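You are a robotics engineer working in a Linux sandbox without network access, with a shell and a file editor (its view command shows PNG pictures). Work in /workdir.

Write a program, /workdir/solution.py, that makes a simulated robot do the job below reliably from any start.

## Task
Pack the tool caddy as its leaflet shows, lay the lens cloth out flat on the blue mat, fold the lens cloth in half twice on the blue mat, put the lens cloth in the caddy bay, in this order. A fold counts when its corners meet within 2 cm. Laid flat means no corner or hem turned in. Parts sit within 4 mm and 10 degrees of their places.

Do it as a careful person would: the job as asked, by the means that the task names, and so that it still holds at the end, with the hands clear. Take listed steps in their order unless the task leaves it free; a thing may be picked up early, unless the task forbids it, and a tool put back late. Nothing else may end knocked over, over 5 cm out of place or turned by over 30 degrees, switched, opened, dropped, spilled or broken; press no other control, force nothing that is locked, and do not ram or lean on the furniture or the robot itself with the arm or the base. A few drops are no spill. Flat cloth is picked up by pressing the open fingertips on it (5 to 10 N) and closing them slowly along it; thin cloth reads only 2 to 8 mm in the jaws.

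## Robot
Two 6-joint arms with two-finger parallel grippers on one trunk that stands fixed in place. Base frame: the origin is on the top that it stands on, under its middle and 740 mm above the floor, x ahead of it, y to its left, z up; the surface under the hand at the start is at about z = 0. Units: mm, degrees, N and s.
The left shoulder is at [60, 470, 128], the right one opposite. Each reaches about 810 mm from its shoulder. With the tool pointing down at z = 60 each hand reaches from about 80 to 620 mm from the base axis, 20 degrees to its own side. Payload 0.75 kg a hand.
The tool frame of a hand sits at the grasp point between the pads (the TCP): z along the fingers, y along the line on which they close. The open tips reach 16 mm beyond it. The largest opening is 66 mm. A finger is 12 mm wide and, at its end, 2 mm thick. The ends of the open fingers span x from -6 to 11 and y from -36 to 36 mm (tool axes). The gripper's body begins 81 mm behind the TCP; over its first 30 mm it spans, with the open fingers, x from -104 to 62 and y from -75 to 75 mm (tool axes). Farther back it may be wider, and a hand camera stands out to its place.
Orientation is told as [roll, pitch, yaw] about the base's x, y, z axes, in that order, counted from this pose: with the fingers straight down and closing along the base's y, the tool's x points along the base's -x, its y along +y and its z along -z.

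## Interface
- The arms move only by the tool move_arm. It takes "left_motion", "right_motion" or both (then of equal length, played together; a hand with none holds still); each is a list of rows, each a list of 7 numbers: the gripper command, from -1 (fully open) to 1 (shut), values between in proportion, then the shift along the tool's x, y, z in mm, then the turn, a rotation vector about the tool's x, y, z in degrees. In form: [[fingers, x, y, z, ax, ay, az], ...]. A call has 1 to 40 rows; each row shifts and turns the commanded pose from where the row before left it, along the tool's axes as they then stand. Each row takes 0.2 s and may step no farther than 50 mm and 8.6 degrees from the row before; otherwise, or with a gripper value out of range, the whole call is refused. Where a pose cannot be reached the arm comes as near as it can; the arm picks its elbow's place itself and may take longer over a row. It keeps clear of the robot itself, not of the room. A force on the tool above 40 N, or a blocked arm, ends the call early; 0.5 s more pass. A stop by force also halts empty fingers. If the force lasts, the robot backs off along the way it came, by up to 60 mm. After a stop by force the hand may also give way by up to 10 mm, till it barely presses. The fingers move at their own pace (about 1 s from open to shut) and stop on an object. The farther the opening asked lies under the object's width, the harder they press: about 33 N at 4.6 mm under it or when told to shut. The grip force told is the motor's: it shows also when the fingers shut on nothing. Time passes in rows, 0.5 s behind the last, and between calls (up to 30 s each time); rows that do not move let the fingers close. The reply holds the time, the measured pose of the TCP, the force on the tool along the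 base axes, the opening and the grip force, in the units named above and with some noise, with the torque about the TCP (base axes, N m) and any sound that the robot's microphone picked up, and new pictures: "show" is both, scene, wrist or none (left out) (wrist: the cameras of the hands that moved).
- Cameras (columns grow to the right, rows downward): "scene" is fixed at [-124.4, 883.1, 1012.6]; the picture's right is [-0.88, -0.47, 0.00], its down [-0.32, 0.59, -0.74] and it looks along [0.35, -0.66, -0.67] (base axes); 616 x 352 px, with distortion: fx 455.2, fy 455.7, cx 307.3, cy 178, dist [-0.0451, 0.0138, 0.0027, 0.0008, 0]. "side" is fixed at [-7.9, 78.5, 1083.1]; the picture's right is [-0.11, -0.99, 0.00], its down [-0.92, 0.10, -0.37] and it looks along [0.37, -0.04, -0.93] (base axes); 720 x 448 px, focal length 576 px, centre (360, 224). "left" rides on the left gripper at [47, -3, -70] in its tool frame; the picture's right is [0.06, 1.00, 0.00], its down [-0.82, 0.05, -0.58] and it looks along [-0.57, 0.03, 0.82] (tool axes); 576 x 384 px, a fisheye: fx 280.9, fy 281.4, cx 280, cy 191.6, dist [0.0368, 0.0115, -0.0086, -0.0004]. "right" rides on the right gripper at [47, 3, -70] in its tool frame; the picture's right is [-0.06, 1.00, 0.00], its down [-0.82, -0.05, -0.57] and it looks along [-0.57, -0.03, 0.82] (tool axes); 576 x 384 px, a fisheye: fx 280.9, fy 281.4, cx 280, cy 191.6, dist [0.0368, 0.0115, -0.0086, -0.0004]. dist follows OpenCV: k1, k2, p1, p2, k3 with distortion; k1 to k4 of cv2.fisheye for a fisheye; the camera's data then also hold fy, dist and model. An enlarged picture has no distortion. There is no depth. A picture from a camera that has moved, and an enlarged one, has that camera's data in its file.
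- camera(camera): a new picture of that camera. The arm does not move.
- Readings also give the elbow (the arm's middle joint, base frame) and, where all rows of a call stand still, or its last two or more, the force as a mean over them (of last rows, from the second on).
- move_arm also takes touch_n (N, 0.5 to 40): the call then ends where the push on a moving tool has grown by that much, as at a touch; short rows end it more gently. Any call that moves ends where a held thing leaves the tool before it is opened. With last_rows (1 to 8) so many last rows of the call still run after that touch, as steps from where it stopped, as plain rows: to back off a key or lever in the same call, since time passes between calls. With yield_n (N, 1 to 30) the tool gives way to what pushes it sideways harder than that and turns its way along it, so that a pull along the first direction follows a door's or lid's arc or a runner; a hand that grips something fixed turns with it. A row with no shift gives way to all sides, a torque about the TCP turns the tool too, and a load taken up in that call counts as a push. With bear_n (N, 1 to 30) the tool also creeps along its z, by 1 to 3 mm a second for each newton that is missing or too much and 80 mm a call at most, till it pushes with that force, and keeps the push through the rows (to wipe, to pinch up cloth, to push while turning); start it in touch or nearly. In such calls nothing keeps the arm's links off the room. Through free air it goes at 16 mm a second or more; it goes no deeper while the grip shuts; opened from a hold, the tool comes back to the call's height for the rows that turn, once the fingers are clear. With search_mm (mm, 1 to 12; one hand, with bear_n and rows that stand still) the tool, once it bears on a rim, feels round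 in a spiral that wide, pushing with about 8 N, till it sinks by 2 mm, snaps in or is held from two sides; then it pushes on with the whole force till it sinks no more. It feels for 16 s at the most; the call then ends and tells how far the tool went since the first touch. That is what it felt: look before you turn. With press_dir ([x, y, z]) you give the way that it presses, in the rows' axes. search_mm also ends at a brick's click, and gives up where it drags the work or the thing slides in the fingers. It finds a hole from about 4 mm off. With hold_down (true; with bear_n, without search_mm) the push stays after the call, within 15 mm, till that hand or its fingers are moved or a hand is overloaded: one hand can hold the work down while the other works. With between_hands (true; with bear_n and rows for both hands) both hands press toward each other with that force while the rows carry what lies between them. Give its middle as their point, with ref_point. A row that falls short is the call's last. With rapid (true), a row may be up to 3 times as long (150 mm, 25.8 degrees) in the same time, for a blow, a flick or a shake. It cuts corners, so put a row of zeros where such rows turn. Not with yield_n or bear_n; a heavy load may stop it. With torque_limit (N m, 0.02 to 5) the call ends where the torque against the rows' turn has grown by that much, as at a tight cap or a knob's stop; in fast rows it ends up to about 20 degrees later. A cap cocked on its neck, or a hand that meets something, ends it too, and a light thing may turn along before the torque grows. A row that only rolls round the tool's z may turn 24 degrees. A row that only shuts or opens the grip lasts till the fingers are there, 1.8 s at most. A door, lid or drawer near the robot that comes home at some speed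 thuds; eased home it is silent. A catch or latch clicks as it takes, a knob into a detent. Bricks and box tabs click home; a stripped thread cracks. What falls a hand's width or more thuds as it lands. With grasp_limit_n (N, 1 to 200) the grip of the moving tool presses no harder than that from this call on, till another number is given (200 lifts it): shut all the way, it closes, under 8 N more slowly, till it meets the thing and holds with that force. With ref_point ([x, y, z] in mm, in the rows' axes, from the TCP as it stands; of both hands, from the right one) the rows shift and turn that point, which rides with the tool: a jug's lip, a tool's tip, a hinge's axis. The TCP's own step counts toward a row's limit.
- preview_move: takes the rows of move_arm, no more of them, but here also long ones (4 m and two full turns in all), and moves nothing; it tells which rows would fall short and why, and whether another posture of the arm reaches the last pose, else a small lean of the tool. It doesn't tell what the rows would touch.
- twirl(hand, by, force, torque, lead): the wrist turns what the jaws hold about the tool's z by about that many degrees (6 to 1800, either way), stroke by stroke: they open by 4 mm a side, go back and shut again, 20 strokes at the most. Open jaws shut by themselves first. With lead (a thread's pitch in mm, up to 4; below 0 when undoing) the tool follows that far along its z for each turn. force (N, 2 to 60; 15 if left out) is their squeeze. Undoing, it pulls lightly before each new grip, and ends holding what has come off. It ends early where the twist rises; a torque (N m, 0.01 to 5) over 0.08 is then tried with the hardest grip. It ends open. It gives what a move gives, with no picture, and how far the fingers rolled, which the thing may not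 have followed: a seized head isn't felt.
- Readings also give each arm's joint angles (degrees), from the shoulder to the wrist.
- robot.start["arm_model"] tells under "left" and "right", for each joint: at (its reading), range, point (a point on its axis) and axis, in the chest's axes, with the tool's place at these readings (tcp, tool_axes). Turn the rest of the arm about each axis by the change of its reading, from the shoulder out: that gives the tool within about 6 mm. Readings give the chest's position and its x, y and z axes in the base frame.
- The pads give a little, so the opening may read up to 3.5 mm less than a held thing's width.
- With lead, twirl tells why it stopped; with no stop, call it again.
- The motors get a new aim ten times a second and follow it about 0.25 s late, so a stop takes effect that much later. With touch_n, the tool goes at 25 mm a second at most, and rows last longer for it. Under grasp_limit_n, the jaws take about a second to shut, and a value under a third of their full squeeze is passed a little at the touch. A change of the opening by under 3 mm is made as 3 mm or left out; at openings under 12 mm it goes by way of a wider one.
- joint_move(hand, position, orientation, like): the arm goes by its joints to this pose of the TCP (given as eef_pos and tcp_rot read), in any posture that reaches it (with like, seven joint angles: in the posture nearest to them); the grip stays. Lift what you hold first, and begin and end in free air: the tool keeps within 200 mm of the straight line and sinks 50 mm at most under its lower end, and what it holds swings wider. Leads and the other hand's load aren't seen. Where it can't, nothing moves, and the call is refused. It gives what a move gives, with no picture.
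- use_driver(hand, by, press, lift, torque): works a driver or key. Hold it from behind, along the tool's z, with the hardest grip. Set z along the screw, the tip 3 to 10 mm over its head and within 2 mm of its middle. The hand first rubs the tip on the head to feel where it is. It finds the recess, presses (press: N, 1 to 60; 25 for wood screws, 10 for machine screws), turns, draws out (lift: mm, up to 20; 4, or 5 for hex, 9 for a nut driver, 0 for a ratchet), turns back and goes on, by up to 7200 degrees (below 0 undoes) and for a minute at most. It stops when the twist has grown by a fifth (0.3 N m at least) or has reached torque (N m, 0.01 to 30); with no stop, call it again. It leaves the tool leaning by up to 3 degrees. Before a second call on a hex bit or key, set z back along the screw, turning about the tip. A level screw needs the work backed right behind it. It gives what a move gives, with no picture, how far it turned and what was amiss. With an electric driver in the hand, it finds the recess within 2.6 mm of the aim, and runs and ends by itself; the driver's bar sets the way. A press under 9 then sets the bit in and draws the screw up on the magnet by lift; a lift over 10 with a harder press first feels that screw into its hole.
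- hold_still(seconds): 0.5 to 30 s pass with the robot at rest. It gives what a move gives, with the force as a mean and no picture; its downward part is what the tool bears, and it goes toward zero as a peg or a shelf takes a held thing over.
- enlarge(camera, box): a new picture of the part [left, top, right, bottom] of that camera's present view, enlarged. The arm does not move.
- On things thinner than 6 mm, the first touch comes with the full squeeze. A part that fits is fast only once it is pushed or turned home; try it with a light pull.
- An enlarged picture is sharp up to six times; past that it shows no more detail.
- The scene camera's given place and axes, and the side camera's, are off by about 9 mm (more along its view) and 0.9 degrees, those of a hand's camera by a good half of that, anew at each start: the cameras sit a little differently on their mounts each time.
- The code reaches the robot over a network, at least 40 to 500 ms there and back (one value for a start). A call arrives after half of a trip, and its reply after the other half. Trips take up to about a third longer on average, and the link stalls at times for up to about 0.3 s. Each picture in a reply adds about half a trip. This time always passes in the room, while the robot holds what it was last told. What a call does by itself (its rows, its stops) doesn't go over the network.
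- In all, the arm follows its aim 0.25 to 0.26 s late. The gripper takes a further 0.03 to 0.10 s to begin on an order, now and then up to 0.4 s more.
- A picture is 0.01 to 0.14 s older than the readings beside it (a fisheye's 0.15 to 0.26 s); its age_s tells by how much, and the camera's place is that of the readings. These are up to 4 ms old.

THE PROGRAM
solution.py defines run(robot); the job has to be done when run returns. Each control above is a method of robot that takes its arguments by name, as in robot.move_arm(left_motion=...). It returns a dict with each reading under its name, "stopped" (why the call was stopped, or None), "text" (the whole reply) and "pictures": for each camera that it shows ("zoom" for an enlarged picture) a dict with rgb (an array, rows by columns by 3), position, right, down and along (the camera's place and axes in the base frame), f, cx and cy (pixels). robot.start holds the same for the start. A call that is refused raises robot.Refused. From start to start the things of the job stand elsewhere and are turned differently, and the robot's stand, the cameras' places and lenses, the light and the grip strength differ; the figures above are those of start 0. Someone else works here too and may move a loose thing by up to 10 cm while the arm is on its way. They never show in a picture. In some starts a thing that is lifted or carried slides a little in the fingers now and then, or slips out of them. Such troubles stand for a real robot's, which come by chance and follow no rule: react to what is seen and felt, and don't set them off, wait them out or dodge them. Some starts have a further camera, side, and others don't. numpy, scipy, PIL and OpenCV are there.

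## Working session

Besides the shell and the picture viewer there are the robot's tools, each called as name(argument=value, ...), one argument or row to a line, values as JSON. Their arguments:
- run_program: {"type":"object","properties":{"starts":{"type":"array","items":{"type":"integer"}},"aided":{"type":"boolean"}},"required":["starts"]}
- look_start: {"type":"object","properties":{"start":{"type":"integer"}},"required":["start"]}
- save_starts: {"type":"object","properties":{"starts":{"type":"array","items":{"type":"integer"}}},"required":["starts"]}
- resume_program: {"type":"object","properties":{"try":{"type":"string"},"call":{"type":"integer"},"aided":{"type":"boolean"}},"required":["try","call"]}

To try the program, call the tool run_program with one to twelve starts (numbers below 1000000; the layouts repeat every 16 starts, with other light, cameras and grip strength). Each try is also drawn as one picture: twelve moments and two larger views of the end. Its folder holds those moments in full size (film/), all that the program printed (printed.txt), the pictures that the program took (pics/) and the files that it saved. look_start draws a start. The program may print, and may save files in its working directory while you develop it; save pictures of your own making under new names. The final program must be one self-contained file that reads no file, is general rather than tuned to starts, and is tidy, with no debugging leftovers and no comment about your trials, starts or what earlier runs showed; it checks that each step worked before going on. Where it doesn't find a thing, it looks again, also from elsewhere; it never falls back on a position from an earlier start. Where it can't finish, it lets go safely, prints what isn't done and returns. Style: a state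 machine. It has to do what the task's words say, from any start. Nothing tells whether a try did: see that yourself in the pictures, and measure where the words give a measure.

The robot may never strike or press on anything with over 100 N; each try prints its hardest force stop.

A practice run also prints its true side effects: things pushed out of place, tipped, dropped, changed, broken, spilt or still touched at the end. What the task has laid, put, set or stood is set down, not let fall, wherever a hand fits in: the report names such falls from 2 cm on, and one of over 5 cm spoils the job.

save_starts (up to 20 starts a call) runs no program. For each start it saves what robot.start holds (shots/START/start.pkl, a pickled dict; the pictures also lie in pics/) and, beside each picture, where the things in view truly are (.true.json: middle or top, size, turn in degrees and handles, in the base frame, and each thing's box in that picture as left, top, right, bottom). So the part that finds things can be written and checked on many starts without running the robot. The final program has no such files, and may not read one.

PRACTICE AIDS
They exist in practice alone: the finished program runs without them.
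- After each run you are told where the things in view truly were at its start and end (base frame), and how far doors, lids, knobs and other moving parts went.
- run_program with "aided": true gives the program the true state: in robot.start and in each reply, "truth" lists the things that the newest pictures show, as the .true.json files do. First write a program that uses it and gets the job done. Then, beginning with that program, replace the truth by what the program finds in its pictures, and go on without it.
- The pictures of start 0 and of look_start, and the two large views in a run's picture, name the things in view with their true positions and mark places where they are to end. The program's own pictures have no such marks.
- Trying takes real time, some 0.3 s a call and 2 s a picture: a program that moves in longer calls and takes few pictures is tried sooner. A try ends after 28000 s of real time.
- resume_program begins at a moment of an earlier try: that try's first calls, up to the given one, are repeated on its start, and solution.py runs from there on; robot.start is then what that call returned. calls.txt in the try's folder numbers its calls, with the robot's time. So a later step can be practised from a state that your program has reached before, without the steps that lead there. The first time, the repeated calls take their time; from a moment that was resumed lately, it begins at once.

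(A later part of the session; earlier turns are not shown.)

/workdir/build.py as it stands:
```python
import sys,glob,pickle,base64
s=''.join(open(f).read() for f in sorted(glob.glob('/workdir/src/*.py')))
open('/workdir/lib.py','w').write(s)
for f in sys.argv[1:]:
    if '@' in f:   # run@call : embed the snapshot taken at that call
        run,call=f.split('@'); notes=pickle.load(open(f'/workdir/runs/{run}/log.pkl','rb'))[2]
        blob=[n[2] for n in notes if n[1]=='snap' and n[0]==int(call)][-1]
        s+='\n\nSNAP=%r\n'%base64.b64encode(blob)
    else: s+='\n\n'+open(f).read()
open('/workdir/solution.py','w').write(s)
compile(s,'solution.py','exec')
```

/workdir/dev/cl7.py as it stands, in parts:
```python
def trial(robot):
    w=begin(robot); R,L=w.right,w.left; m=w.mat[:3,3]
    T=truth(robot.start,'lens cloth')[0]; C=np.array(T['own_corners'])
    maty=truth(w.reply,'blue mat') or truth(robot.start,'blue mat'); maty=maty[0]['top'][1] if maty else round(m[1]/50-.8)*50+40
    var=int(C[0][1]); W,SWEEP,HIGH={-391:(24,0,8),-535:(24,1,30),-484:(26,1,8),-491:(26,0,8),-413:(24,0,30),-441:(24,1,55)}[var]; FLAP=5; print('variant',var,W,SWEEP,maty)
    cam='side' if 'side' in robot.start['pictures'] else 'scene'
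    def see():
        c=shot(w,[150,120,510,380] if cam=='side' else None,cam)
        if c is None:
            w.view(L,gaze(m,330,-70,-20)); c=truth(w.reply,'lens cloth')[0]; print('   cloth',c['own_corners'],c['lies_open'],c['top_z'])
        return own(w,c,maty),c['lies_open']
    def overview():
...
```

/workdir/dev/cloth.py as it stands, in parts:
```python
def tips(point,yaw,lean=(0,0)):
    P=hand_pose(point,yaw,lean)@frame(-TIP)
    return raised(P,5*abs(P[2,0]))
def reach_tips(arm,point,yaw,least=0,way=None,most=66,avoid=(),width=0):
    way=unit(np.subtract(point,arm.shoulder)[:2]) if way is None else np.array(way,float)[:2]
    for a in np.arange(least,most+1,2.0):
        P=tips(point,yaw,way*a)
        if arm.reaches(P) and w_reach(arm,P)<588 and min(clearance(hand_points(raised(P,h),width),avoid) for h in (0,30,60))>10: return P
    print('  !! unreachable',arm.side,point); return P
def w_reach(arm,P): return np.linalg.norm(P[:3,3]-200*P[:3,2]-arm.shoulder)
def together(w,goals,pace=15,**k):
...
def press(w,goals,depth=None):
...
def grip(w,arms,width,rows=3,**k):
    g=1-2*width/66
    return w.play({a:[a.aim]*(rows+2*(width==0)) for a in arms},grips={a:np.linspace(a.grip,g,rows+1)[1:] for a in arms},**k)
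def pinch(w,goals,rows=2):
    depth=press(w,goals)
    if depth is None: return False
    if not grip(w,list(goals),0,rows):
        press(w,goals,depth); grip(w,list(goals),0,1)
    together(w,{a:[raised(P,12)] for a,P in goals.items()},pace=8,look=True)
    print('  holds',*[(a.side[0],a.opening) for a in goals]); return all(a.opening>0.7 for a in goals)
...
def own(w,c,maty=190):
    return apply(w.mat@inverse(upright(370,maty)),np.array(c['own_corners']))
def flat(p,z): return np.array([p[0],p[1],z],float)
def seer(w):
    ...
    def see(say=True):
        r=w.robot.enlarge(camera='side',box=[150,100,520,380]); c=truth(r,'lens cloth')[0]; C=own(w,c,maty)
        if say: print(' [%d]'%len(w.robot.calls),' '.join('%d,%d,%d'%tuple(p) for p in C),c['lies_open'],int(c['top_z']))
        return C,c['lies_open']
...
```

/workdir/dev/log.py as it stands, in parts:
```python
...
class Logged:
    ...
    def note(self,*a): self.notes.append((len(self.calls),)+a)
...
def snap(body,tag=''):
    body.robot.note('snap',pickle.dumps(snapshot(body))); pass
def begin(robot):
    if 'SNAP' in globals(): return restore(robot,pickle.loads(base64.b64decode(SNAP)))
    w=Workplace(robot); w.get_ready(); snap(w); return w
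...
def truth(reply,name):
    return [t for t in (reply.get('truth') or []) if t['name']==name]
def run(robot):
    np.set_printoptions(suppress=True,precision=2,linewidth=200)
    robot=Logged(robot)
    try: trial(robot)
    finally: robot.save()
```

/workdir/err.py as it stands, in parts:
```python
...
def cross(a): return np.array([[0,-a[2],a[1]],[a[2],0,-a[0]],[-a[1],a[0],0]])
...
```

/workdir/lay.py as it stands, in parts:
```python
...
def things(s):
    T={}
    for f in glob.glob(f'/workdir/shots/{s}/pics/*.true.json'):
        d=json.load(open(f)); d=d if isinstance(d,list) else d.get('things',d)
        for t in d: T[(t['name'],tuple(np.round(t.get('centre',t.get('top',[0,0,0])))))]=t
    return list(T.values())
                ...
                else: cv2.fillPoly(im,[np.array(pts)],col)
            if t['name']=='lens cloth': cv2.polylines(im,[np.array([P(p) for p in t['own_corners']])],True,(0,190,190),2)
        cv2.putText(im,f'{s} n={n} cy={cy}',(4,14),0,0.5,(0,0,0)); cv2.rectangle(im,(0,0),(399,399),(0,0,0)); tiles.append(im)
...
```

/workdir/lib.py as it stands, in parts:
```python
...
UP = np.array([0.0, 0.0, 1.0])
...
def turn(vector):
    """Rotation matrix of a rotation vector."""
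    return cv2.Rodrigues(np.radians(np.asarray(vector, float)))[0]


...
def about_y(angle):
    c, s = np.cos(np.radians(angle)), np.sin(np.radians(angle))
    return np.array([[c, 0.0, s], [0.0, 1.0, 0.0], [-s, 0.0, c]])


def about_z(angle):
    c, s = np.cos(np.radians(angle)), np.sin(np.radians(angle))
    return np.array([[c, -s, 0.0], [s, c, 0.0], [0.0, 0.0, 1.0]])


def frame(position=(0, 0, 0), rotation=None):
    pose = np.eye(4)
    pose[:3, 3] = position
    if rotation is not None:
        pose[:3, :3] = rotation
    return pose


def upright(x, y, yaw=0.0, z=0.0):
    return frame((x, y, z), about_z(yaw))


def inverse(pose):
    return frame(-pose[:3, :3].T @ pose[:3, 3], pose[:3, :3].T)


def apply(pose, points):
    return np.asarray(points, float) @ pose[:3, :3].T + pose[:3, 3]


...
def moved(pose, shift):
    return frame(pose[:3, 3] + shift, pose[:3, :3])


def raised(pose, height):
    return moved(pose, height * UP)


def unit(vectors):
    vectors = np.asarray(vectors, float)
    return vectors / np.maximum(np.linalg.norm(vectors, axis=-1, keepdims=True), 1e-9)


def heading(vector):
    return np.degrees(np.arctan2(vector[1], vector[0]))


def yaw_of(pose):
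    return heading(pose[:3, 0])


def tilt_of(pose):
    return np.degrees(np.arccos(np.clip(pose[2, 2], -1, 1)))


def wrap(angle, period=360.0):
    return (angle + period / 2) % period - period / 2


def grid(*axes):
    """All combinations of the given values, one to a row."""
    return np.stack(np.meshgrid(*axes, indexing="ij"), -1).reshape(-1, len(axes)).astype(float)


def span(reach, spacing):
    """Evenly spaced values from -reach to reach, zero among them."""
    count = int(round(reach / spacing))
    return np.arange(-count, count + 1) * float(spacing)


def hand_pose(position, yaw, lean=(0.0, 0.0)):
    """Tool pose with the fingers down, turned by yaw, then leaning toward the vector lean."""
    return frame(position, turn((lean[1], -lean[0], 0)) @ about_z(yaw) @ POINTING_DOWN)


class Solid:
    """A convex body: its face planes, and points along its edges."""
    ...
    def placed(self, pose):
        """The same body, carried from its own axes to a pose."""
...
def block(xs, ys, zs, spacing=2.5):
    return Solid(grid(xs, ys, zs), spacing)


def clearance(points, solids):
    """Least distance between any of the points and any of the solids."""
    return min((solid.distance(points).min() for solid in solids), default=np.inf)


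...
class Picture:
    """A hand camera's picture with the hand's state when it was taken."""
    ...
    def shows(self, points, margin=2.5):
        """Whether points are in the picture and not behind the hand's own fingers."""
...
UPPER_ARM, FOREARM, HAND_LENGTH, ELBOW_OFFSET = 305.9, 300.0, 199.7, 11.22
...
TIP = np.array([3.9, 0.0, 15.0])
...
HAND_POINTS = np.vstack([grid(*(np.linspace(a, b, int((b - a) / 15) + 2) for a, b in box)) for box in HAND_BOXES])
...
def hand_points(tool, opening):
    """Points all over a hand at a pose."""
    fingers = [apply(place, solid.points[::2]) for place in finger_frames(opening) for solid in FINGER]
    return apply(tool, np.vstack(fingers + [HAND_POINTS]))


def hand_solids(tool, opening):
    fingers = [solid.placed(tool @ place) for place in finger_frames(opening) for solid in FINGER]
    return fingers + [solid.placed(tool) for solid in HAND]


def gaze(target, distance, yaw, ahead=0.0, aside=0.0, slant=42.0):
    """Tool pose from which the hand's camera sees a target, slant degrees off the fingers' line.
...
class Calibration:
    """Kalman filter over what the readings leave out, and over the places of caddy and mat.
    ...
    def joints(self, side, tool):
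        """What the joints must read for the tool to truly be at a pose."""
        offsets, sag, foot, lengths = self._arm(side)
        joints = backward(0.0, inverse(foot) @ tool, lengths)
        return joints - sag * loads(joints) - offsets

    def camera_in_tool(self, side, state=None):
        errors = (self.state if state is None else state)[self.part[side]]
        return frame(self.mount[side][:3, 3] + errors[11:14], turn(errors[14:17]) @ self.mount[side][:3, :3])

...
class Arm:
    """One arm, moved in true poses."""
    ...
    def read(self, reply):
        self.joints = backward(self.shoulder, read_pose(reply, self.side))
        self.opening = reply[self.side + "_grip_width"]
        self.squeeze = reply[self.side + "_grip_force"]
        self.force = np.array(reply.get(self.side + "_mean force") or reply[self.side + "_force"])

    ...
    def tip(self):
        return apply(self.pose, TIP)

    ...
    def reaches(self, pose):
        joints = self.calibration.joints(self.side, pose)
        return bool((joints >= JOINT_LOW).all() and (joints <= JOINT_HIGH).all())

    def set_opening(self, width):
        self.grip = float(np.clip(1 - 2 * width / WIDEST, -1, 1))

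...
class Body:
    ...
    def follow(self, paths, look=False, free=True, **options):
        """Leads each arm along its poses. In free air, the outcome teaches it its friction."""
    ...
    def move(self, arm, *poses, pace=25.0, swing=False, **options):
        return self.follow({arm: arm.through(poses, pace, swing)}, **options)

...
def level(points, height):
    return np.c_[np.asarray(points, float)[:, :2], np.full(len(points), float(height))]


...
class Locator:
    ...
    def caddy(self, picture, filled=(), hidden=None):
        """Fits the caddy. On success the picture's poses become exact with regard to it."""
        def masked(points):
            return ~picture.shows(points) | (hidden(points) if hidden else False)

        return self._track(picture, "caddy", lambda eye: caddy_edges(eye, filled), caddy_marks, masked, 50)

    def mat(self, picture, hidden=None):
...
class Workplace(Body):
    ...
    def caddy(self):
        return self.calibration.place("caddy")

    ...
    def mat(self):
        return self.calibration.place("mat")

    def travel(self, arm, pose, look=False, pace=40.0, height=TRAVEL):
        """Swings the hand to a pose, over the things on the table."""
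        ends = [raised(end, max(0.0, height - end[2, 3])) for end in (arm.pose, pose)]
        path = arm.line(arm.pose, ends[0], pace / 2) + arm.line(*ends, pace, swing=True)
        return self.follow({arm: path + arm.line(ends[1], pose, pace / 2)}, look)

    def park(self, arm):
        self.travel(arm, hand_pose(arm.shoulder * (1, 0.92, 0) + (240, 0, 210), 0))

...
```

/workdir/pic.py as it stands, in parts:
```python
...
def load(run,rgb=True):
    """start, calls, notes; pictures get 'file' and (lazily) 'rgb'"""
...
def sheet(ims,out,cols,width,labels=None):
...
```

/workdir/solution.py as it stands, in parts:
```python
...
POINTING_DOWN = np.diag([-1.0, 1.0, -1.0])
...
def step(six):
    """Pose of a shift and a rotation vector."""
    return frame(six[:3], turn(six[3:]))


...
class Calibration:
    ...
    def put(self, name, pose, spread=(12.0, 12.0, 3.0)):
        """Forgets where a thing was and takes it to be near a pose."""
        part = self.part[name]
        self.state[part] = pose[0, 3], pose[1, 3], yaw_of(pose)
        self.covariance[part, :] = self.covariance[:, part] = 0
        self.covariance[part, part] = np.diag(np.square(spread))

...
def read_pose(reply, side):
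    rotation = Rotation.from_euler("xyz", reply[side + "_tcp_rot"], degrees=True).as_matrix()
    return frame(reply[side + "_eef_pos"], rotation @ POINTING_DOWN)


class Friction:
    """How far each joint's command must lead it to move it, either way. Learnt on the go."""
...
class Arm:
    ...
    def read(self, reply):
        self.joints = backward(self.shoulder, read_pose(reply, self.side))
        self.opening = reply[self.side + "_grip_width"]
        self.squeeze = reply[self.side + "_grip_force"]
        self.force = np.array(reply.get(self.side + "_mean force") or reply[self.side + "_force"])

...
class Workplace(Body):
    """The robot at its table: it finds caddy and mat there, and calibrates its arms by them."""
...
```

View /workdir/tmp/a.png

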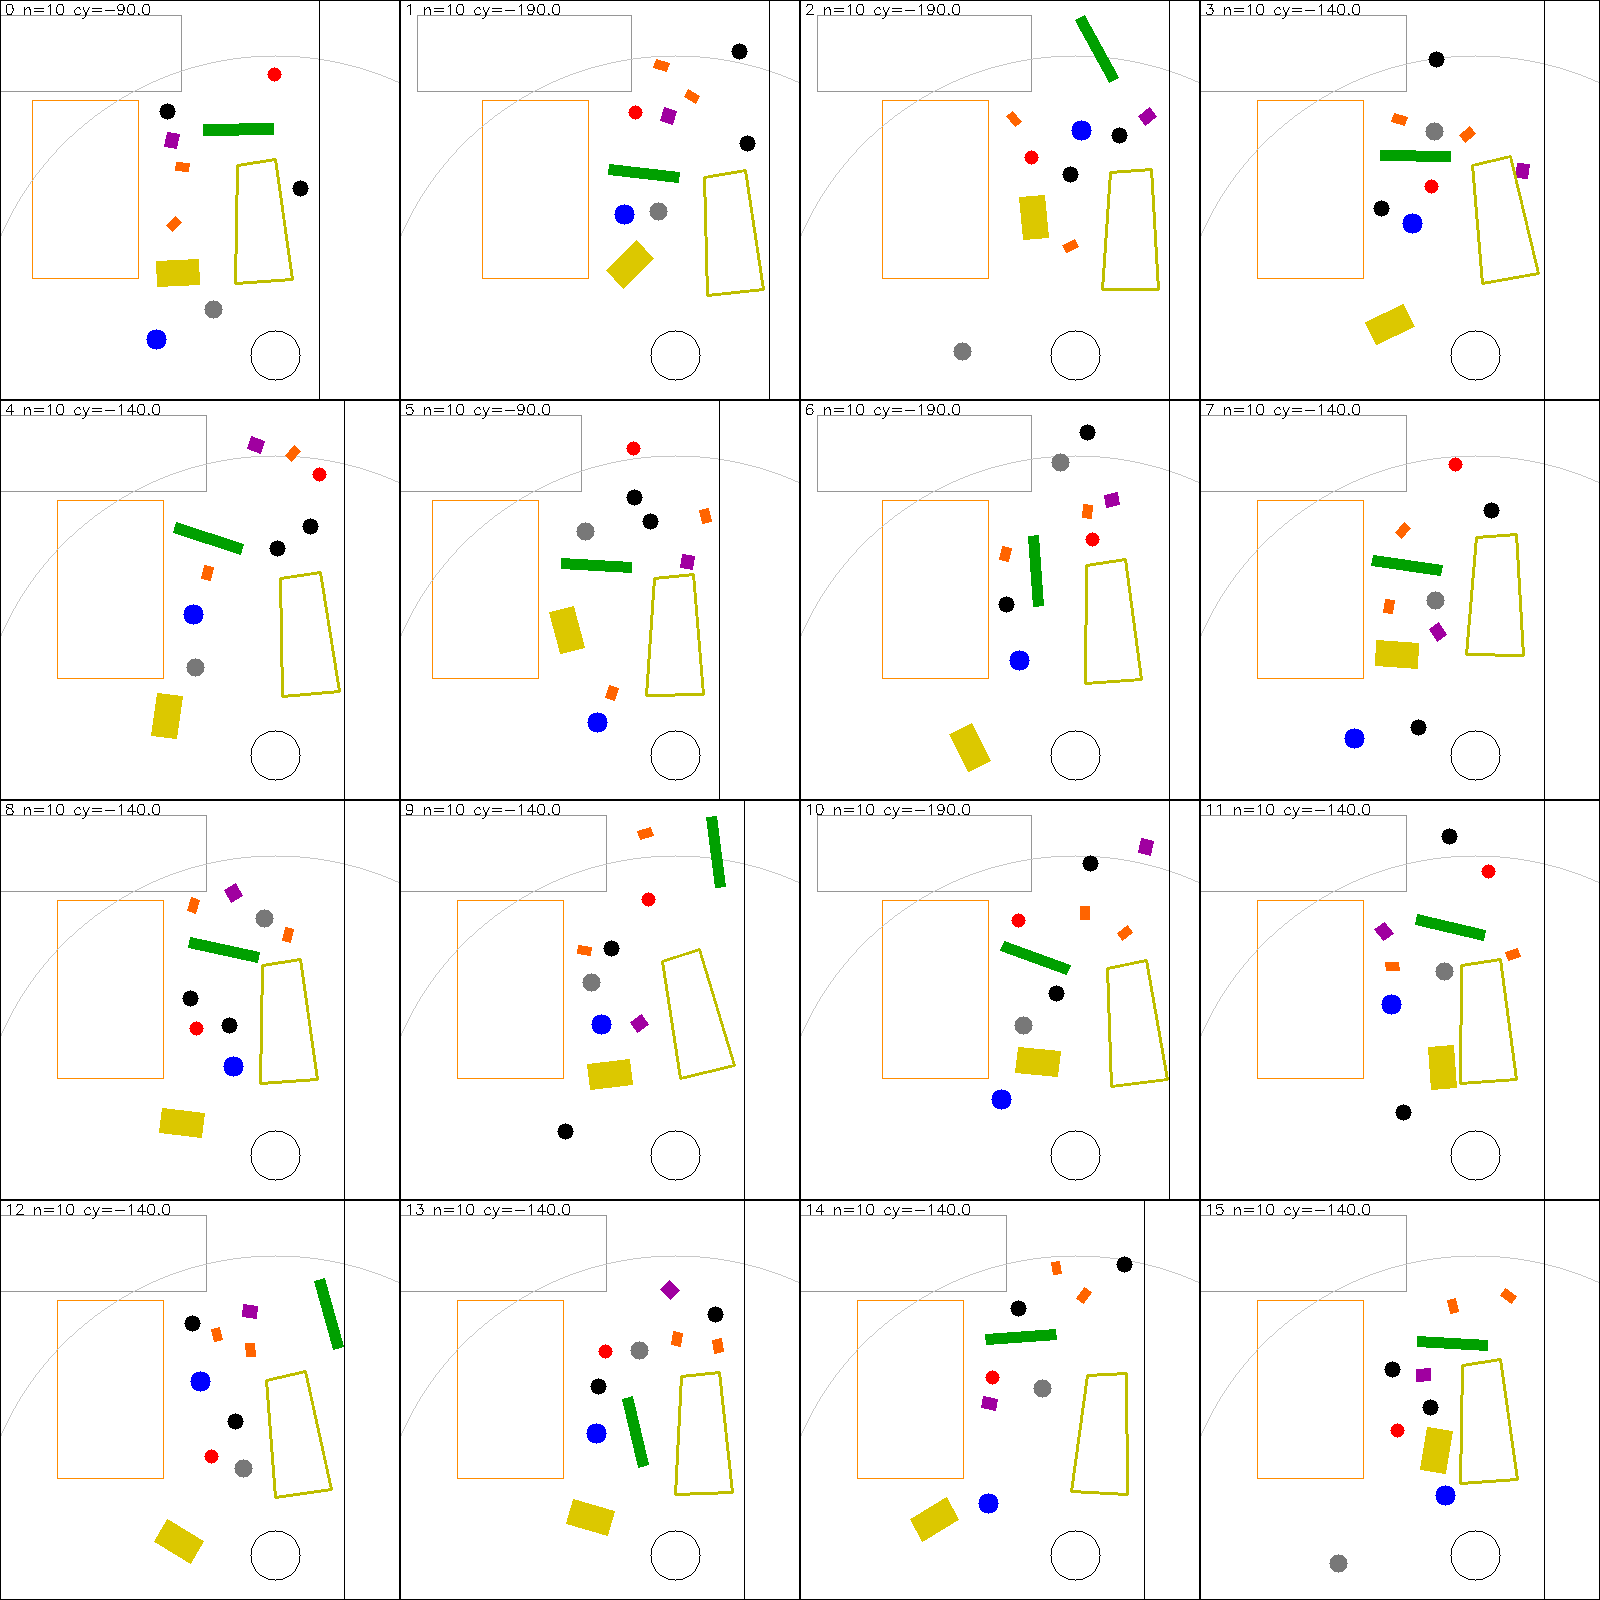

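```bash
cd /workdir && python3 build.py && cat > cover.py <<'E'
import pickle,pic
from lib import *
st=pickle.load(open('shots/0/start.pkl','rb'))
class Rb: start=st
cal=Calibration(st); R=Arm(Rb,cal,'right')
def view(P):
    return Picture(st['pictures']['right'],'right',None,66,P,P@cal.camera_in_tool('right'))
poses=[gaze((150,-250,0),330,70,-25),gaze((310,-350,0),330,25,-20),gaze((330,-540,0),330,-15,-20),gaze((500,-360,0),330,15,-10),gaze((520,-540,0),330,-10,-10),gaze((660,-470,0),330,0,0)]
pts=level(grid(np.arange(800,-100,-4),np.arange(-50,-750,-4)),15); tiles=[]
for P in poses:
    v=view(P); ok=v.shows(pts); d=np.linalg.norm(pts-v.camera[:3,3],axis=1)
    print(R.reaches(P),P[:3,3].round(),v.camera[:3,3].round(),cal.joints('right',P).round())
    im=(ok*np.clip(255-(d-250)*0.8,40,255)).reshape(225,175).astype(np.uint8); im[::25]=90; im[:,12::25]=90
    tiles.append(np.dstack([im]*3))
tiles.append(np.max(tiles,0))
pic.sheet(tiles,'tmp/a.png',7,1400)
E
python3 cover.py
```

```text
True [ 121. -328.  232.] [ 114. -339.  315.] [ 68. -23. 116.  -1. 112.  -2.]
True [ 216. -394.  224.] [ 197. -399.  306.] [ 26. -22. 115.   0. 107.   1.]
True [ 230. -513.  224.] [ 212. -505.  306.] [-14. -22. 115.   0. 107.   1.]
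True [ 364. -396.  203.] [ 331. -402.  280.] [14. -2. 98. -0. 94. -1.]
True [ 381. -516.  203.] [ 349. -507.  280.] [-8.  0. 96.  0. 94.  2.]
True [ 486. -470.  175.] [ 440. -467.  245.] [-0. 13. 83.  0. 84. -0.]
```

View /workdir/tmp/a.png

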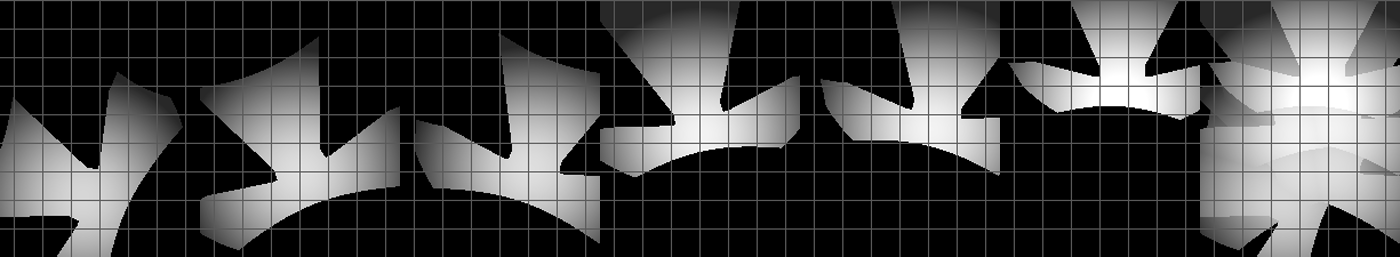

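```bash
cd /workdir
cat > dev/plan.py <<'E'
def fingers_at(point,yaw,lean=0,roll=0,opening=0):
    ahead=about_z(yaw)[:,0]
    rotation=turn(ahead*roll)@hand_pose((0,0,0),yaw,ahead[:2]*lean)[:3,:3]
    return frame(point+(5*abs(rotation[2,0])+opening/2*abs(rotation[2,1]))*UP-rotation@TIP,rotation)
def room(w):
    c=w.caddy
    S=[block((-178,178),(-106,106),(0,27),500),block((-165,-8),(-62,96),(0,44),500),block((-112,-83),(-52,0),(0,61),500),block((-112,-83),(-94,-64),(0,91),500),block((-166,-12),(-94,-60),(0,47),500),
       Solid(np.vstack([grid((196,390),(-192,235),(0,)),grid((348,390),(-192,235),(258,))]),500)]
    return [s.placed(c) for s in S]+[block((-500,900),(-900,900),(-50,0),500)]
class Hold:
    def __init__(self,arm,yaw,lean,obstacles): self.arm,self.yaw,self.lean,self.obstacles=arm,yaw,lean,obstacles
    def pose(self,point,opening=0,most=40):
        sign=np.sign(about_z(self.yaw)[:,1]@(point-self.arm.shoulder))
        for roll in np.arange(0,most+1,3.0):
            P=fingers_at(point,self.yaw,self.lean,sign*roll,opening)
            if w_reach(self.arm,P)<588 and self.arm.reaches(P): return P
    def path(self,points):
        poses=[self.pose(p,most=40*(k>0)) for k,p in enumerate(points)]
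        if any(P is None for P in poses): return None
        tw=[self.arm.calibration.joints(self.arm.side,P)[5] for P in poses]
        if np.abs(np.diff(tw)).max()>100 or np.abs(tw).max()>163: return None
        if min(clearance(apply(P,HAND_POINTS),self.obstacles) for P in poses)<12: return None
        return poses
def arm_points(arm,P,opening):
    j=arm.calibration.joints(arm.side,P); wrist=P[:3,3]-HAND_LENGTH*P[:3,2]
    return wrist-np.linspace(0,FOREARM,11)[:,None]*(about_z(j[0])@about_y(j[1]+j[2]))[:,2]
def gap(a,P,b,Q,opening):
    A,B=arm_points(a,P,opening),arm_points(b,Q,opening); SP,SQ=hand_solids(P,opening),hand_solids(Q,opening)
    return min(clearance(hand_points(P,opening),SQ),clearance(A,SQ)-32,clearance(B,SP)-32,np.linalg.norm(A[:,None]-B,axis=2).min()-64)
def plan(w,tracks,ways,obstacles=None):
    obstacles=room(w) if obstacles is None else obstacles; options={}
    for arm,points in tracks.items():
        options[arm]=[]
        for side,lean in itertools.product((1,-1),span(32,4)):
            h=Hold(arm,heading(ways[arm])+90*side,lean,obstacles); poses=h.path(points)
            if poses: options[arm].append((lean**2+0.3*max(180-tilt_of(P) for P in poses)**2,h,poses))
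        if not options[arm]: print('  no plan',arm.side,np.round(points[0])); return None
    for combo in sorted(itertools.product(*options.values()),key=lambda c:sum(o[0] for o in c)):
        if len(combo)==2:
            (_,a,A),(_,b,B)=combo
            if any(gap(a.arm,P,b.arm,Q,45)<18 for P,Q in zip(A,B)): continue
        print('  plan',[(h.arm.side[0],round(wrap(h.yaw)),h.lean,round(max(180-tilt_of(P) for P in ps))) for _,h,ps in combo]); return {h.arm:h for _,h,_ in combo}
    print('  no pair')
def reach_over(w,goals,height=70):
    """both hands to poses above the cloth"""
    for a,P in goals.items():
        if np.linalg.norm(a.pose[:3,3]-P[:3,3])>150 or abs(wrap(yaw_of(a.pose)-yaw_of(P)))>30:
            back=unit((a.shoulder-P[:3,3])*(1,1,0))*60*(len(goals)>1); w.travel(a,moved(P,back+(height+20)*UP),height=110)
    together(w,{a:[raised(a.pose,max(0,height-a.pose[2,3])),raised(P,height),raised(P,30)] for a,P in goals.items()},pace=30,look=True)
def gather(w,holds,hems,ways,G,W,anchored=True,roll=0,floor=2.8,rows=6):
    """inner finger G from the hem point, outer finger W before it"""
    goals={}
    for a,h in holds.items():
        s=np.sign(about_z(h.yaw)[:,1]@ways[a])
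        goals[a]=fingers_at(flat(hems[a]+ways[a]*(G-W/2),floor),h.yaw,h.lean,s*roll,W); a.set_opening(W)
    reach_over(w,goals); depth=press(w,goals)
    if depth is None: return False
    sh=np.r_[np.linspace(0,1,rows+1)[1:]]; g0={a:a.grip for a in goals}
    paths={a:[moved(P,ways[a]*W/2*s*anchored-(depth[a]+W/2*s*np.sin(np.radians(roll)))*UP) for s in sh] for a,P in goals.items()}
    if not w.follow(paths,free=False,look=True,grips={a:g0[a]+(1-g0[a])*sh for a in goals}):
        ends={a:raised(p[-1],depth[a]) for a,p in paths.items()}; press(w,ends,depth); grip(w,list(goals),0,1)
    print('  closed',*[(a.side[0],a.opening,((a.tip-hems[a])@ways[a]).round(1),a.tip[2].round(1),a.force[2]) for a in goals])
    together(w,{a:[raised(a.pose,16)] for a in goals},pace=8,look=True)
    print('  holds',*[(a.side[0],a.opening) for a in goals]); return all(a.opening>0.6 for a in goals)
def lead(w,holds,tracks,opening=0,**k):
    return together(w,{a:[h.pose(p,opening) for p in tracks[a]] for a,h in holds.items()},**k)
def unroll(w,holds,ends,way,z,length):
    grip(w,list(holds),50,1,look=True)
    lead(w,holds,{a:[flat(ends[a],z),flat(ends[a]+way*length,z)] for a in holds},50,pace=10,look=True)
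    together(w,{a:[raised(a.pose,20),a.pose@frame((0,0,-85))] for a in holds},pace=25)
def watcher(w):
    maty=round((w.mat[1,3]-40)/50)*50+40; cam='side' if 'side' in w.robot.start['pictures'] else 'scene'; p=w.robot.start['pictures'][cam]
    d=grid((200,570),(maty-390,maty+160),(0,))-p['position']; px=np.c_[d@p['right'],d@p['down']]/(d@p['along'])[:,None]*p['f']+(p['cx'],p['cy'])
    box=[int(v) for v in np.r_[np.maximum(px.min(0),0),np.minimum(px.max(0),np.array(p['rgb'].shape[1::-1])-1)]]
    def see(tag=''):
        r=w.robot.enlarge(camera=cam,box=box); c=truth(r,'lens cloth')[0]; C=own(w,c,maty)
        print(' [%d]'%len(w.robot.calls),tag,' '.join('%d,%d,%d'%tuple(p) for p in C),c['lies_open'],int(c['top_z']))
        return C,c['lies_open']
    return see,maty
E
cat > dev/cl10.py <<'E'
VARIANTS=[dict(one=(37,32,True,0),many=(32,44,True,4),hover=4,flip=0),dict(one=(30,42,True,2),many=(32,44,True,4),hover=3,flip=1),
          dict(one=(37,32,False,0),many=(40,50,False,4),hover=4,flip=1),dict(one=(24,36,True,2),many=(40,52,True,4),hover=2,flip=0)]
def survey(w,maty):
    R=w.right; toW=w.caddy@inverse(upright(392,maty-280)); found={}
    for P in [gaze((150,-250,0),330,70,-25),gaze((310,-350,0),330,25,-20),gaze((330,-540,0),330,-15,-20),gaze((520,-540,0),330,-10,-10),gaze((660,-470,0),330,0,0),gaze((500,-360,0),330,15,-10)]:
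        w.travel(R,P,look=True); w.robot.note('survey')
        for t in w.reply.get('truth') or []:
            if t['name'] in ('solder pump','tip pack','pocket multimeter','meter battery','flux bottle','solder spool','tip cleaner','wire spool'): found[tuple(t['centre'])]=t
    for t in sorted(found.values(),key=lambda t:-t['centre'][0]):
        p=flat(apply(toW,t['centre']),max(t['size'][2]+45,95)); b=heading(p-R.shoulder)
        yaw=b if t['size'][0]==t['size'][1] else b+wrap(t['yaw']-b,180)
        P=reach_tips(R,p,yaw,most=36)
        if R.reaches(P) and clearance(hand_points(P,66),room(w)[5:])>10: w.travel(R,P,look=True,height=max(120,p[2]+15)); w.robot.note('close',t)
def trial(robot):
    w=begin(robot); R,L=w.right,w.left; m=w.mat[:3,3]; see,maty=watcher(w); X,Y=np.eye(3)[:2]
    C=np.array(truth(robot.start,'lens cloth')[0]['own_corners'])
    layout=LAYOUT[int(C[0][0]),int(C[0][1])]; V=VARIANTS[{0:0,5:1,1:0,2:1,6:2,10:3,3:0,4:1,7:2,8:2,9:3,11:3}[layout]]; print(V,maty)
    survey(w,maty)
    def overview(tag):
        together(w,{R:[tips((260,m[1]-330,200),20)],L:[raised(L.pose,max(0,130-L.pose[2,3]))]},pace=45); w.travel(L,gaze(m-(20,20,0),370,-60,-25,slant=40),look=True)
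        w.travel(L,tips((260,m[1]+260,200),-40)); r=see(tag); snap(w); return r
    C=apply(w.caddy@inverse(upright(392,maty-280)),C)
    end=(C[2]+C[3])/2; along=unit((C[0]+C[1])/2-end); spot=end+16*along; spot[2]=1; yaw=heading(-along)
    P=tips(spot,yaw); w.travel(R,raised(P,50),look=True); pinch(w,{R:P},3)
    w.move(R,raised(P,30),tips(spot+(-90,0,150),yaw),reach_tips(R,(330,-350,350),yaw,20),pace=30)
    hd=-15 if maty>150 else -5; d=about_z(hd)[:,0]; wide=np.array([245,m[1]-(55 if maty>150 else 35),0])
    def at(s,z): return reach_tips(R,wide+s*d+z*UP,hd)
    w.move(R,at(-60,340),swing=True,pace=35)
    w.move(R,*[at(s,z) for s,z in [(-60,245),(-10,210),(60,155),(140,80),(200,30),(222,12)]],pace=25); grip(w,[R],50,1)
    w.move(R,R.pose@frame((0,0,-80)),pace=25)
    C,op=overview('strip')
    def hem(C,way):
        i=int(np.argmin([(C[k]+C[(k+1)%4])@way for k in range(4)])); a,b=i,(i+1)%4; na,nb=(i-1)%4,(i+2)%4
        return (a,na,b,nb) if (C[a]-C[b])@np.cross(UP,way)>0 else (b,nb,a,na)
    def corner(c,n,left):
        way=unit((C[n]-C[c])*(1,1,0)); return flat(C[c]+np.cross(UP,way)*(-11 if left else 11),2),way
    def take(holds,corners):
        spec=V['one']
        for attempt in range(3):
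            hw={a:corner(*v) for a,v in corners.items()}
            gather(w,{a:holds[a] for a in corners},{a:v[0] for a,v in hw.items()},{a:v[1] for a,v in hw.items()},*spec,floor=2+0.8*(spec[0]>spec[1]))
            corners={a:v for a,v in corners.items() if a.opening<0.6}
            if not corners: return spec[0]
            C[:]=see('missed')[0]; spec=(37+8*attempt,32+8*attempt,False,0)
        raise SystemExit
    def lay_tracks(G):
        yr=m[1]-140+11+(10 if maty<150 else 0); far=m[0]-140+240-G; e=37-G
        pts=[(240,150),(190,255+e),(145,250+e),(195,205+e),(285+e/2,140+e/2),(365+e,70),(far-25,28),(far,10)]
        return {R:[np.array([x,yr,z]) for x,z in pts],L:[np.array([x,yr+221-5*(k==0),z]) for k,(x,z) in enumerate(pts)]}
    for it in range(3):
        l,ln,r,rn=hem(C,X); print('LAY')
        if it==0 or op<0.7:
            p,way=corner(l,ln,True); holds={L:Hold(L,heading(way)-90,12,[])}; V1=V['one']; V['one']=(37,32,False,0); take(holds,{L:(l,ln,True)})
            pivot=C[ln]; t0=L.tip; y0=holds[L].yaw
            w.move(L,*[tips(flat(pivot+about_z(-a)@(t0-pivot),8),y0-a*0.8,about_z(y0-a*0.8)[:2,0]*(12+a/4)) for a in np.linspace(0,(50 if maty>150 else 58)*(it==0),6)],pace=14,look=True); C,_=see('fan')
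            p,way=corner(r,rn,False)
            lean=next((a for a in range(12,41,2) if Hold(R,heading(way)+90,a,[]).pose(p+20*way,most=0) is not None),40)
            holds[R]=Hold(R,heading(way)+90,lean,[]); G=take(holds,{R:(r,rn,False)}); V['one']=V1
            holds={R:Hold(R,90,max(12,lean*0+20*(maty>150)),[]),L:Hold(L,-90,12,[])}
        else:
            hw={L:corner(l,ln,True),R:corner(r,rn,False)}; T=lay_tracks(37)
            holds=plan(w,{a:[hw[a][0]]+T[a] for a in (L,R)},{a:hw[a][1] for a in (L,R)})
            G=take(holds,{L:(l,ln,True),R:(r,rn,False)})
            for h in holds.values(): h.yaw=90*np.sign(wrap(h.yaw))
        T=lay_tracks(G); together(w,{L:[raised(L.pose,30)],R:[raised(R.pose,30)]},pace=20)
        lead(w,holds,{a:t[:3] for a,t in T.items()},pace=28); print('  hang',(L.tip-R.tip).round(),L.force[1],R.force[1],L.opening,R.opening)
        lead(w,holds,{a:t[3:] for a,t in T.items()},pace=22); unroll(w,holds,{a:t[-1] for a,t in T.items()},X,3+V['hover'],G+15)
        C,op=overview('laid'); sides=[np.linalg.norm(C[k]-C[k-1]) for k in range(4)]; print('  sides',np.round(sides))
        if op>0.97 and min(sides)>230: break
    print('FOLD1'); n,nn,f,fn=hem(C,Y); G=V['one'][0]
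    for near,far in ((R,L),(L,R))[::1 if maty>100 else -1]:
        ids={near:(n,nn,True),far:(f,fn,False)}; hw={a:corner(*v) for a,v in ids.items()}; way=unit(hw[R][1]+hw[L][1]); yf=m[1]-20
        def spot(a,y,z): return flat(hw[a][0]+way*(y-hw[a][0][1])/way[1],z)
        pull={a:[spot(a,hw[a][0][1]+G+8,50),spot(a,hw[a][0][1]+G-10,85),spot(a,yf-163-37+G*0+0,90)] for a in ids}
        pull={a:t[:2]+[spot(a,yf-163-(37-G),90)] for a,t in pull.items()}
        arc=lambda end:[flat(end-way*s,z) for s,z in ((88,85),(55,62),(18,27),(0,11))]
        holds=plan(w,{a:[hw[a][0]+way*16]+pull[a]+arc(spot(a,yf-G,0))+[spot(a,yf+20,20)] for a in ids},{a:way for a in ids})
        if holds: break
    G=take(holds,ids); lead(w,holds,pull,pace=18,look=True); C,_=see('pulled')
    ends={near:C[nn]-way*(G-2)+unit(C[fn]-C[nn])*11,far:C[fn]-way*(G-2)+unit(C[nn]-C[fn])*11}
    lead(w,holds,{a:arc(e) for a,e in ends.items()},pace=18); see('down'); unroll(w,holds,ends,way,4.5+V['hover'],G+15)
    C,op=overview('fold1'); print('RESULT1',(C[n]-C[nn]).round(),(C[f]-C[fn]).round())
    G,W,anch,roll=V['many']; way=unit((C[n]+C[nn]-C[f]-C[fn])*(1,1,0)); right=np.cross(UP,way); pairs=((f,fn),(n,nn))
    spine=min((C[a]+C[b])@right/2 for a,b in pairs)+118
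    def place(s,t): return flat(way*s+right*t,2)
    sf=min(C[f]@way,C[fn]@way); sn=(C[n]+C[nn])@way/2; short=abs((C[f]-C[fn])@way)
    hems={L:place(sf,max(C[f]@right,C[fn]@right)+11),R:place(sf,(C[f]+C[fn])@right/2+118-12)}; G+=short/2; W+=short/2
    shift=((C[n]+C[nn]-C[f]-C[fn])@right)/2*right
    ends={a:p+way*(sn-sf-(G-short/2-3))+shift for a,p in hems.items()}
    def arc2(start,goal,end):
        d=np.linalg.norm((goal-start)[:2]); return [flat(start+(goal-start)*s,h*d+z) for s,h,z in [(.12,.16,10),(.35,.36,8),(.5,.42,8),(.65,.34,8),(.88,.12,end),(1,0,end)]]
    T={a:arc2(hems[a]+way*G,ends[a],15) for a in (L,R)}
    holds=plan(w,{a:[hems[a]+way*10]+T[a]+[flat(ends[a]+way*50,10)] for a in (L,R)},{L:way,R:way})
    gather(w,holds,hems,{L:way,R:way},G,W,anch,roll,2)
    lead(w,holds,{a:t[:3] for a,t in T.items()},pace=16,look=True); see('up'); lead(w,holds,{a:t[3:] for a,t in T.items()},pace=16); unroll(w,holds,ends,way,8+V['hover'],G+15)
    C,op=overview('fold2'); print('RESULT2',round(max(np.linalg.norm((a-b)[:2]) for a in C for b in C)))
    G,W,anch,roll=V['many']; G+=10; W+=10; diag=unit(right-way); aside=np.cross(UP,diag); spot=flat(diag*(C@diag).min()+aside*(C@aside).mean(),2); bay=apply(w.caddy,(90,0,0)); length=165-G
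    out=unit((1,-1,0))*(1 if V['flip'] else -1); tail=bay-out*78
    T=[flat(spot+diag*(G+s),z) for s,z in ((10,50),(55,110),(100,length+25))]+[flat(tail+out*s,z) for s,z in ((-5,length+50),(-5,length+8),(45,length*0.7),(length-25,40),(length,20))]
    holds=plan(w,{R:[spot+diag*10]+T},{R:diag}); gather(w,holds,{R:spot},{R:diag},G,W,anch,roll,2)
    lead(w,holds,{R:T[:3]},pace=18,look=True); see('hangs'); lead(w,holds,{R:[raised(frame(T[2]),25)[:3,3]]+T[3:]},pace=18); see('in bay')
    grip(w,[R],24,2,look=True); w.move(R,R.pose@frame((0,0,-90)),look=True); w.park(R)
    C,op=see('end'); print('RESULT3',round(max(np.linalg.norm((a-b)[:2]) for a in C for b in C)),(C.mean(0)-bay).round())
E
python3 - <<'E'
import lay
d={}
for s in range(16):
    c=[t for t in lay.things(s) if t['name']=='lens cloth'][0]['own_corners'][0]; d[int(c[0]),int(c[1])]=s
open('/workdir/dev/layouts.py','w').write('LAYOUT=%r\n'%d); print(d)
E
python3 build.py dev/log.py dev/cloth.py dev/plan.py dev/layouts.py dev/cl10.py
```

```text
{(203, -391): 0, (179, -535): 1, (191, -524): 2, (204, -484): 3, (177, -484): 4, (179, -413): 5, (203, -491): 6, (261, -452): 7, (203, -441): 15, (214, -480): 9, (198, -543): 10, (175, -471): 12, (181, -471): 13, (187, -462): 14}
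```

```bash
cd /workdir && cat > fake.py <<'E'
"""kinematic stand-in for dry runs of solution.py (catches exceptions, checks plans)"""
import pickle,sys,numpy as np,lay
import solution as S
from solution import *
class Refused(Exception): pass
class Fake:
    Refused=Refused
    def __init__(self,s):
        self.start=pickle.load(open(f'shots/{s}/start.pkl','rb')); self.things=lay.things(s); self.start['truth']=self.things; self.t=0; self.n=0
        self.cmd={a:read_pose(self.start,a) for a in('left','right')}; self.g={'left':-1,'right':-1}
    def reply(self,show=()):
        r=dict(stopped=None,text='',time_s=self.t,truth=self.things,pictures={c:self.start['pictures'][c] for c in show})
        for a,P in self.cmd.items():
            pen=max(0,2-apply(P,TIP)[2]); P=raised(P,pen); k=min(5.0,3.5e5/np.sum((P[:2,3]-(60,470 if a=='left' else -470))**2))
            r[a+'_eef_pos']=P[:3,3].tolist(); r[a+'_tcp_rot']=Rotation.from_matrix(P[:3,:3]@POINTING_DOWN).as_euler('xyz',degrees=True).tolist()
            r[a+'_force']=[0,0,pen*k+3*(pen>0)]; r[a+'_grip_width']=max(1.8,33*(1-self.g[a])); r[a+'_grip_force']=0
        return r
    def move_arm(self,show=None,**k):
        ms={a:k[a+'_motion'] for a in self.cmd if a+'_motion' in k}; self.n+=1
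        for a,rows in ms.items():
            assert 0<len(rows)<=40
            for r in rows:
                assert np.linalg.norm(r[1:4])<=50 and np.linalg.norm(r[4:])<=8.6 and abs(r[0])<=1,r
                self.cmd[a]=self.cmd[a]@step(r[1:]); self.g[a]=r[0]
        self.t+=0.2*len(rows)+0.8; return self.reply(ms if show else ())
    def joint_move(self,hand,position,orientation):
        self.cmd[hand]=frame(position,Rotation.from_euler('xyz',orientation,degrees=True).as_matrix()@POINTING_DOWN); return self.reply()
    def enlarge(self,**k): return self.reply()
def begin(robot):
    Friction.BASE=Friction.BASE*0; Friction.PER_LOAD=Friction.PER_LOAD*0
    w=S.Workplace(robot); w.calibration.state[:]=0; y=[t for t in robot.start['truth'] if t['name']=='blue mat'][0]['top'][1]
    w.calibration.put('mat',upright(370,y)); w.calibration.put('caddy',upright(392,y-280))
    for a in (w.left,w.right): a.lost=False
    return w
E
sed -i 's/layout=LAYOUT\[int(C\[0\]\[0\]),int(C\[0\]\[1\])\]/layout=LAYOUT[tuple(truth(robot.start,"solder pump")[0]["centre"][:2])]/' dev/cl10.py
python3 - <<'E'
import lay
d={tuple([t for t in lay.things(s) if t['name']=='solder pump'][0]['centre'][:2]):s for s in range(16)}
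open('/workdir/dev/layouts.py','w').write('LAYOUT=%r\n'%d); print(len(d))
E
python3 build.py dev/log.py dev/cloth.py dev/plan.py dev/layouts.py dev/cl10.py
cat > dry10.py <<'E'
from fake import *
import fake
def watcher(w):
    y=w.mat[1,3]; r=y-140+10*(y<150); n=[0]
    def see(tag):
        print('see',tag,w.robot._robot.t,w.robot._robot.n)
        if tag=='laid': n[0]+=1
        C={'strip':[(240,y+20),(230,y-90),(470,y-80),(470,y-40)],'fan':[(340,y+150),(250,y-60),(470,y-80),(470,y-40)],'laid':[(230,r+240),(230,r),(470,r),(470,r+240)],
           'pulled':[(230,y-20),(230,r),(470,r),(470,y-20)],'fold1':[(230,y-20),(232,y-24),(472,y-17),(470,y-20)],'fold2':[(230,y-20),(232,y-24),(232,y-17),(235,y-20)]}.get(tag,[(0,0)]*4)
        return level(np.array(C),3),0.9 if n[0]==1 else 1.0
    return see,y
S.watcher=watcher; S.begin=fake.begin; S.Logged.save=lambda s:0
for s in map(int,sys.argv[1:]): print('=====',s); S.run(Fake(s))
E
time python3 dry10.py 0 1 3 2>&1 | grep -v "closed\|holds"
```

```text
16
===== 0
{'one': (37, 32, True, 0), 'many': (32, 44, True, 4), 'hover': 4, 'flip': 0} 190.0
see strip 95.0 29
LAY
see fan 115.39999999999998 37
  hang [  0. 221.  -1.] 0.0 0.0 1.8 1.8
see laid 161.59999999999997 53
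  sides [240. 240. 240. 240.]
LAY
  plan [('l', 90, np.float64(0.0), 0), ('r', 90, np.float64(12.0), 27)]
  hang [  0. 221.  -1.] 0.0 0.0 1.8 1.8
see laid 216.59999999999997 70
  sides [240. 240. 240. 240.]
FOLD1
  plan [('r', -180, np.float64(0.0), 30), ('l', -180, np.float64(-4.0), 16)]
see pulled 244.59999999999994 79
see down 248.19999999999993 80
see fold1 269.59999999999997 86
RESULT1 [ 2. -4.  0.] [2. 3. 0.]
  no plan right [464.  65.   2.]
Traceback (most recent call last):
  File "/workdir/dry10.py", line 13, in <module>
    for s in map(int,sys.argv[1:]): print('=====',s); S.run(Fake(s))
                                                      ~~~~~^^^^^^^^^
  File "/workdir/solution.py", line 1126, in run
    try: trial(robot)
         ~~~~~^^^^^^^
  File "/workdir/solution.py", line 1367, in trial
  File "/workdir/solution.py", line 1242, in gather
AttributeError: 'NoneType' object has no attribute 'items'
real	0m2.031s
user	0m2.146s
sys	0m0.042s
```

```bash
cd /workdir && python3 - <<'E'
s=open('dev/plan.py').read()
s=s.replace('''    def pose(self,point,opening=0,most=40):
        sign=np.sign(about_z(self.yaw)[:,1]@(point-self.arm.shoulder))
        for roll in np.arange(0,most+1,3.0):
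            P=fingers_at(point,self.yaw,self.lean,sign*roll,opening)
            if w_reach(self.arm,P)<588 and self.arm.reaches(P): return P
    def path(self,points):
        poses=[self.pose(p,most=40*(k>0)) for k,p in enumerate(points)]''','''    def pose(self,point,opening=0,roll=None):
        out=unit(((point-self.arm.shoulder)@about_z(self.yaw))[:2])
        for a in np.arange(0,41 if roll is None else 19,2.0):
            P=fingers_at(point,self.yaw,self.lean+a*out[0]*0.5,a*out[1],opening) if roll is None else fingers_at(point,self.yaw,self.lean+a*np.sign(out[0]),roll,opening)
            if w_reach(self.arm,P)<588 and self.arm.reaches(P): return P
    def path(self,points):
        poses=[self.pose(p,0,None if k else 0) for k,p in enumerate(points)]''')
s=s.replace("fingers_at(flat(hems[a]+ways[a]*(G-W/2),floor),h.yaw,h.lean,s*roll,W); a.set_opening(W)","h.pose(flat(hems[a]+ways[a]*(G-W/2),floor),W,s*roll); a.set_opening(W)\n        if goals[a] is None: print('  !! far'); goals[a]=fingers_at(flat(hems[a]+ways[a]*(G-W/2),floor),h.yaw,h.lean+18*np.sign(h.lean),s*roll,W)")
s=s.replace("lean**2+0.3*max(180-tilt_of(P) for P in poses)**2,","lean**2+0.5*max(180-tilt_of(P) for P in poses)**2+abs(arm.calibration.joints(arm.side,poses[0])[5]),")
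s=s.replace("round(wrap(h.yaw)),h.lean,round(max(180-tilt_of(P) for P in ps))","round(wrap(h.yaw)),int(h.lean),[round(180-tilt_of(P)) for P in ps]")
open('dev/plan.py','w').write(s)
s=open('dev/cl10.py').read()
s=s.replace('''            lean=next((a for a in range(12,41,2) if Hold(R,heading(way)+90,a,[]).pose(p+20*way,most=0) is not None),40)
            holds[R]=Hold(R,heading(way)+90,lean,[]);''','''            holds[R]=Hold(R,heading(way)+90,16,[]);''').replace("max(12,lean*0+20*(maty>150))","12")
s=s.replace("yf=m[1]-20","yf=m[1]-25")
open('dev/cl10.py','w').write(s)
E
python3 build.py dev/log.py dev/cloth.py dev/plan.py dev/layouts.py dev/cl10.py; sed -i 's/y-20/y-25/g; s/y-24/y-29/g; s/y-17/y-22/g' dry10.py; python3 dry10.py 0 1 3 2>&1 | grep -v "closed\|holds\|^see\|hang\|sides"
```

```text
===== 0
{'one': (37, 32, True, 0), 'many': (32, 44, True, 4), 'hover': 4, 'flip': 0} 190.0
LAY
LAY
  plan [('l', -90, 4, [4, 4, 4, 4, 4, 4, 4, 4, 4]), ('r', 90, 8, [8, 8, 18, 16, 11, 11, 13, 17, 20])]
FOLD1
  plan [('r', -180, 0, [0, 6, 4, 0, 0, 2, 10, 14, 27]), ('l', 0, 4, [4, 4, 4, 15, 7, 4, 4, 4, 4])]
RESULT1 [ 2. -4.  0.] [2. 3. 0.]
  plan [('l', 91, -24, [24, 24, 24, 24, 24, 24, 24, 24]), ('r', 91, 24, [32, 24, 24, 24, 24, 24, 24, 24])]
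RESULT2 7
  plan [('r', 46, 8, [24, 18, 18, 17, 15, 10, 8, 8, 8])]
RESULT3 0 [-482.   90.    3.]
===== 1
{'one': (37, 32, True, 0), 'many': (32, 44, True, 4), 'hover': 4, 'flip': 0} 90.0
LAY
LAY
  plan [('l', 90, 0, [0, 0, 0, 0, 0, 0, 0, 0, 0]), ('r', 90, 0, [0, 0, 0, 0, 0, 0, 0, 0, 2])]
FOLD1
  plan [('l', 0, 0, [0, 0, 0, 12, 0, 0, 0, 0, 0]), ('r', 0, 0, [10, 15, 13, 0, 5, 10, 15, 18, 31])]
RESULT1 [ 2. -4.  0.] [2. 3. 0.]
  plan [('l', 91, -16, [16, 16, 16, 16, 16, 16, 16, 16]), ('r', -89, -12, [12, 12, 12, 12, 12, 12, 12, 12])]
RESULT2 7
  plan [('r', 46, 0, [0, 0, 0, 0, 2, 0, 0, 0, 0])]
RESULT3 0 [-482.  190.    3.]
===== 3
{'one': (37, 32, True, 0), 'many': (32, 44, True, 4), 'hover': 4, 'flip': 0} 140.0
LAY
LAY
  plan [('l', -90, 4, [4, 4, 4, 4, 4, 4, 4, 4, 4]), ('r', 90, 8, [8, 8, 9, 8, 8, 8, 8, 9, 12])]
FOLD1
  plan [('r', 0, 0, [0, 0, 0, 0, 0, 0, 0, 0, 15]), ('l', 0, 4, [8, 4, 9, 25, 17, 9, 4, 4, 4])]
RESULT1 [ 2. -4.  0.] [2. 3. 0.]
  plan [('l', 91, -16, [16, 16, 16, 16, 16, 16, 16, 16]), ('r', -89, -12, [16, 12, 12, 12, 12, 12, 12, 12])]
RESULT2 7
  plan [('r', 46, 0, [10, 6, 7, 7, 8, 3, 0, 0, 0])]
RESULT3 0 [-482.  140.    3.]
```

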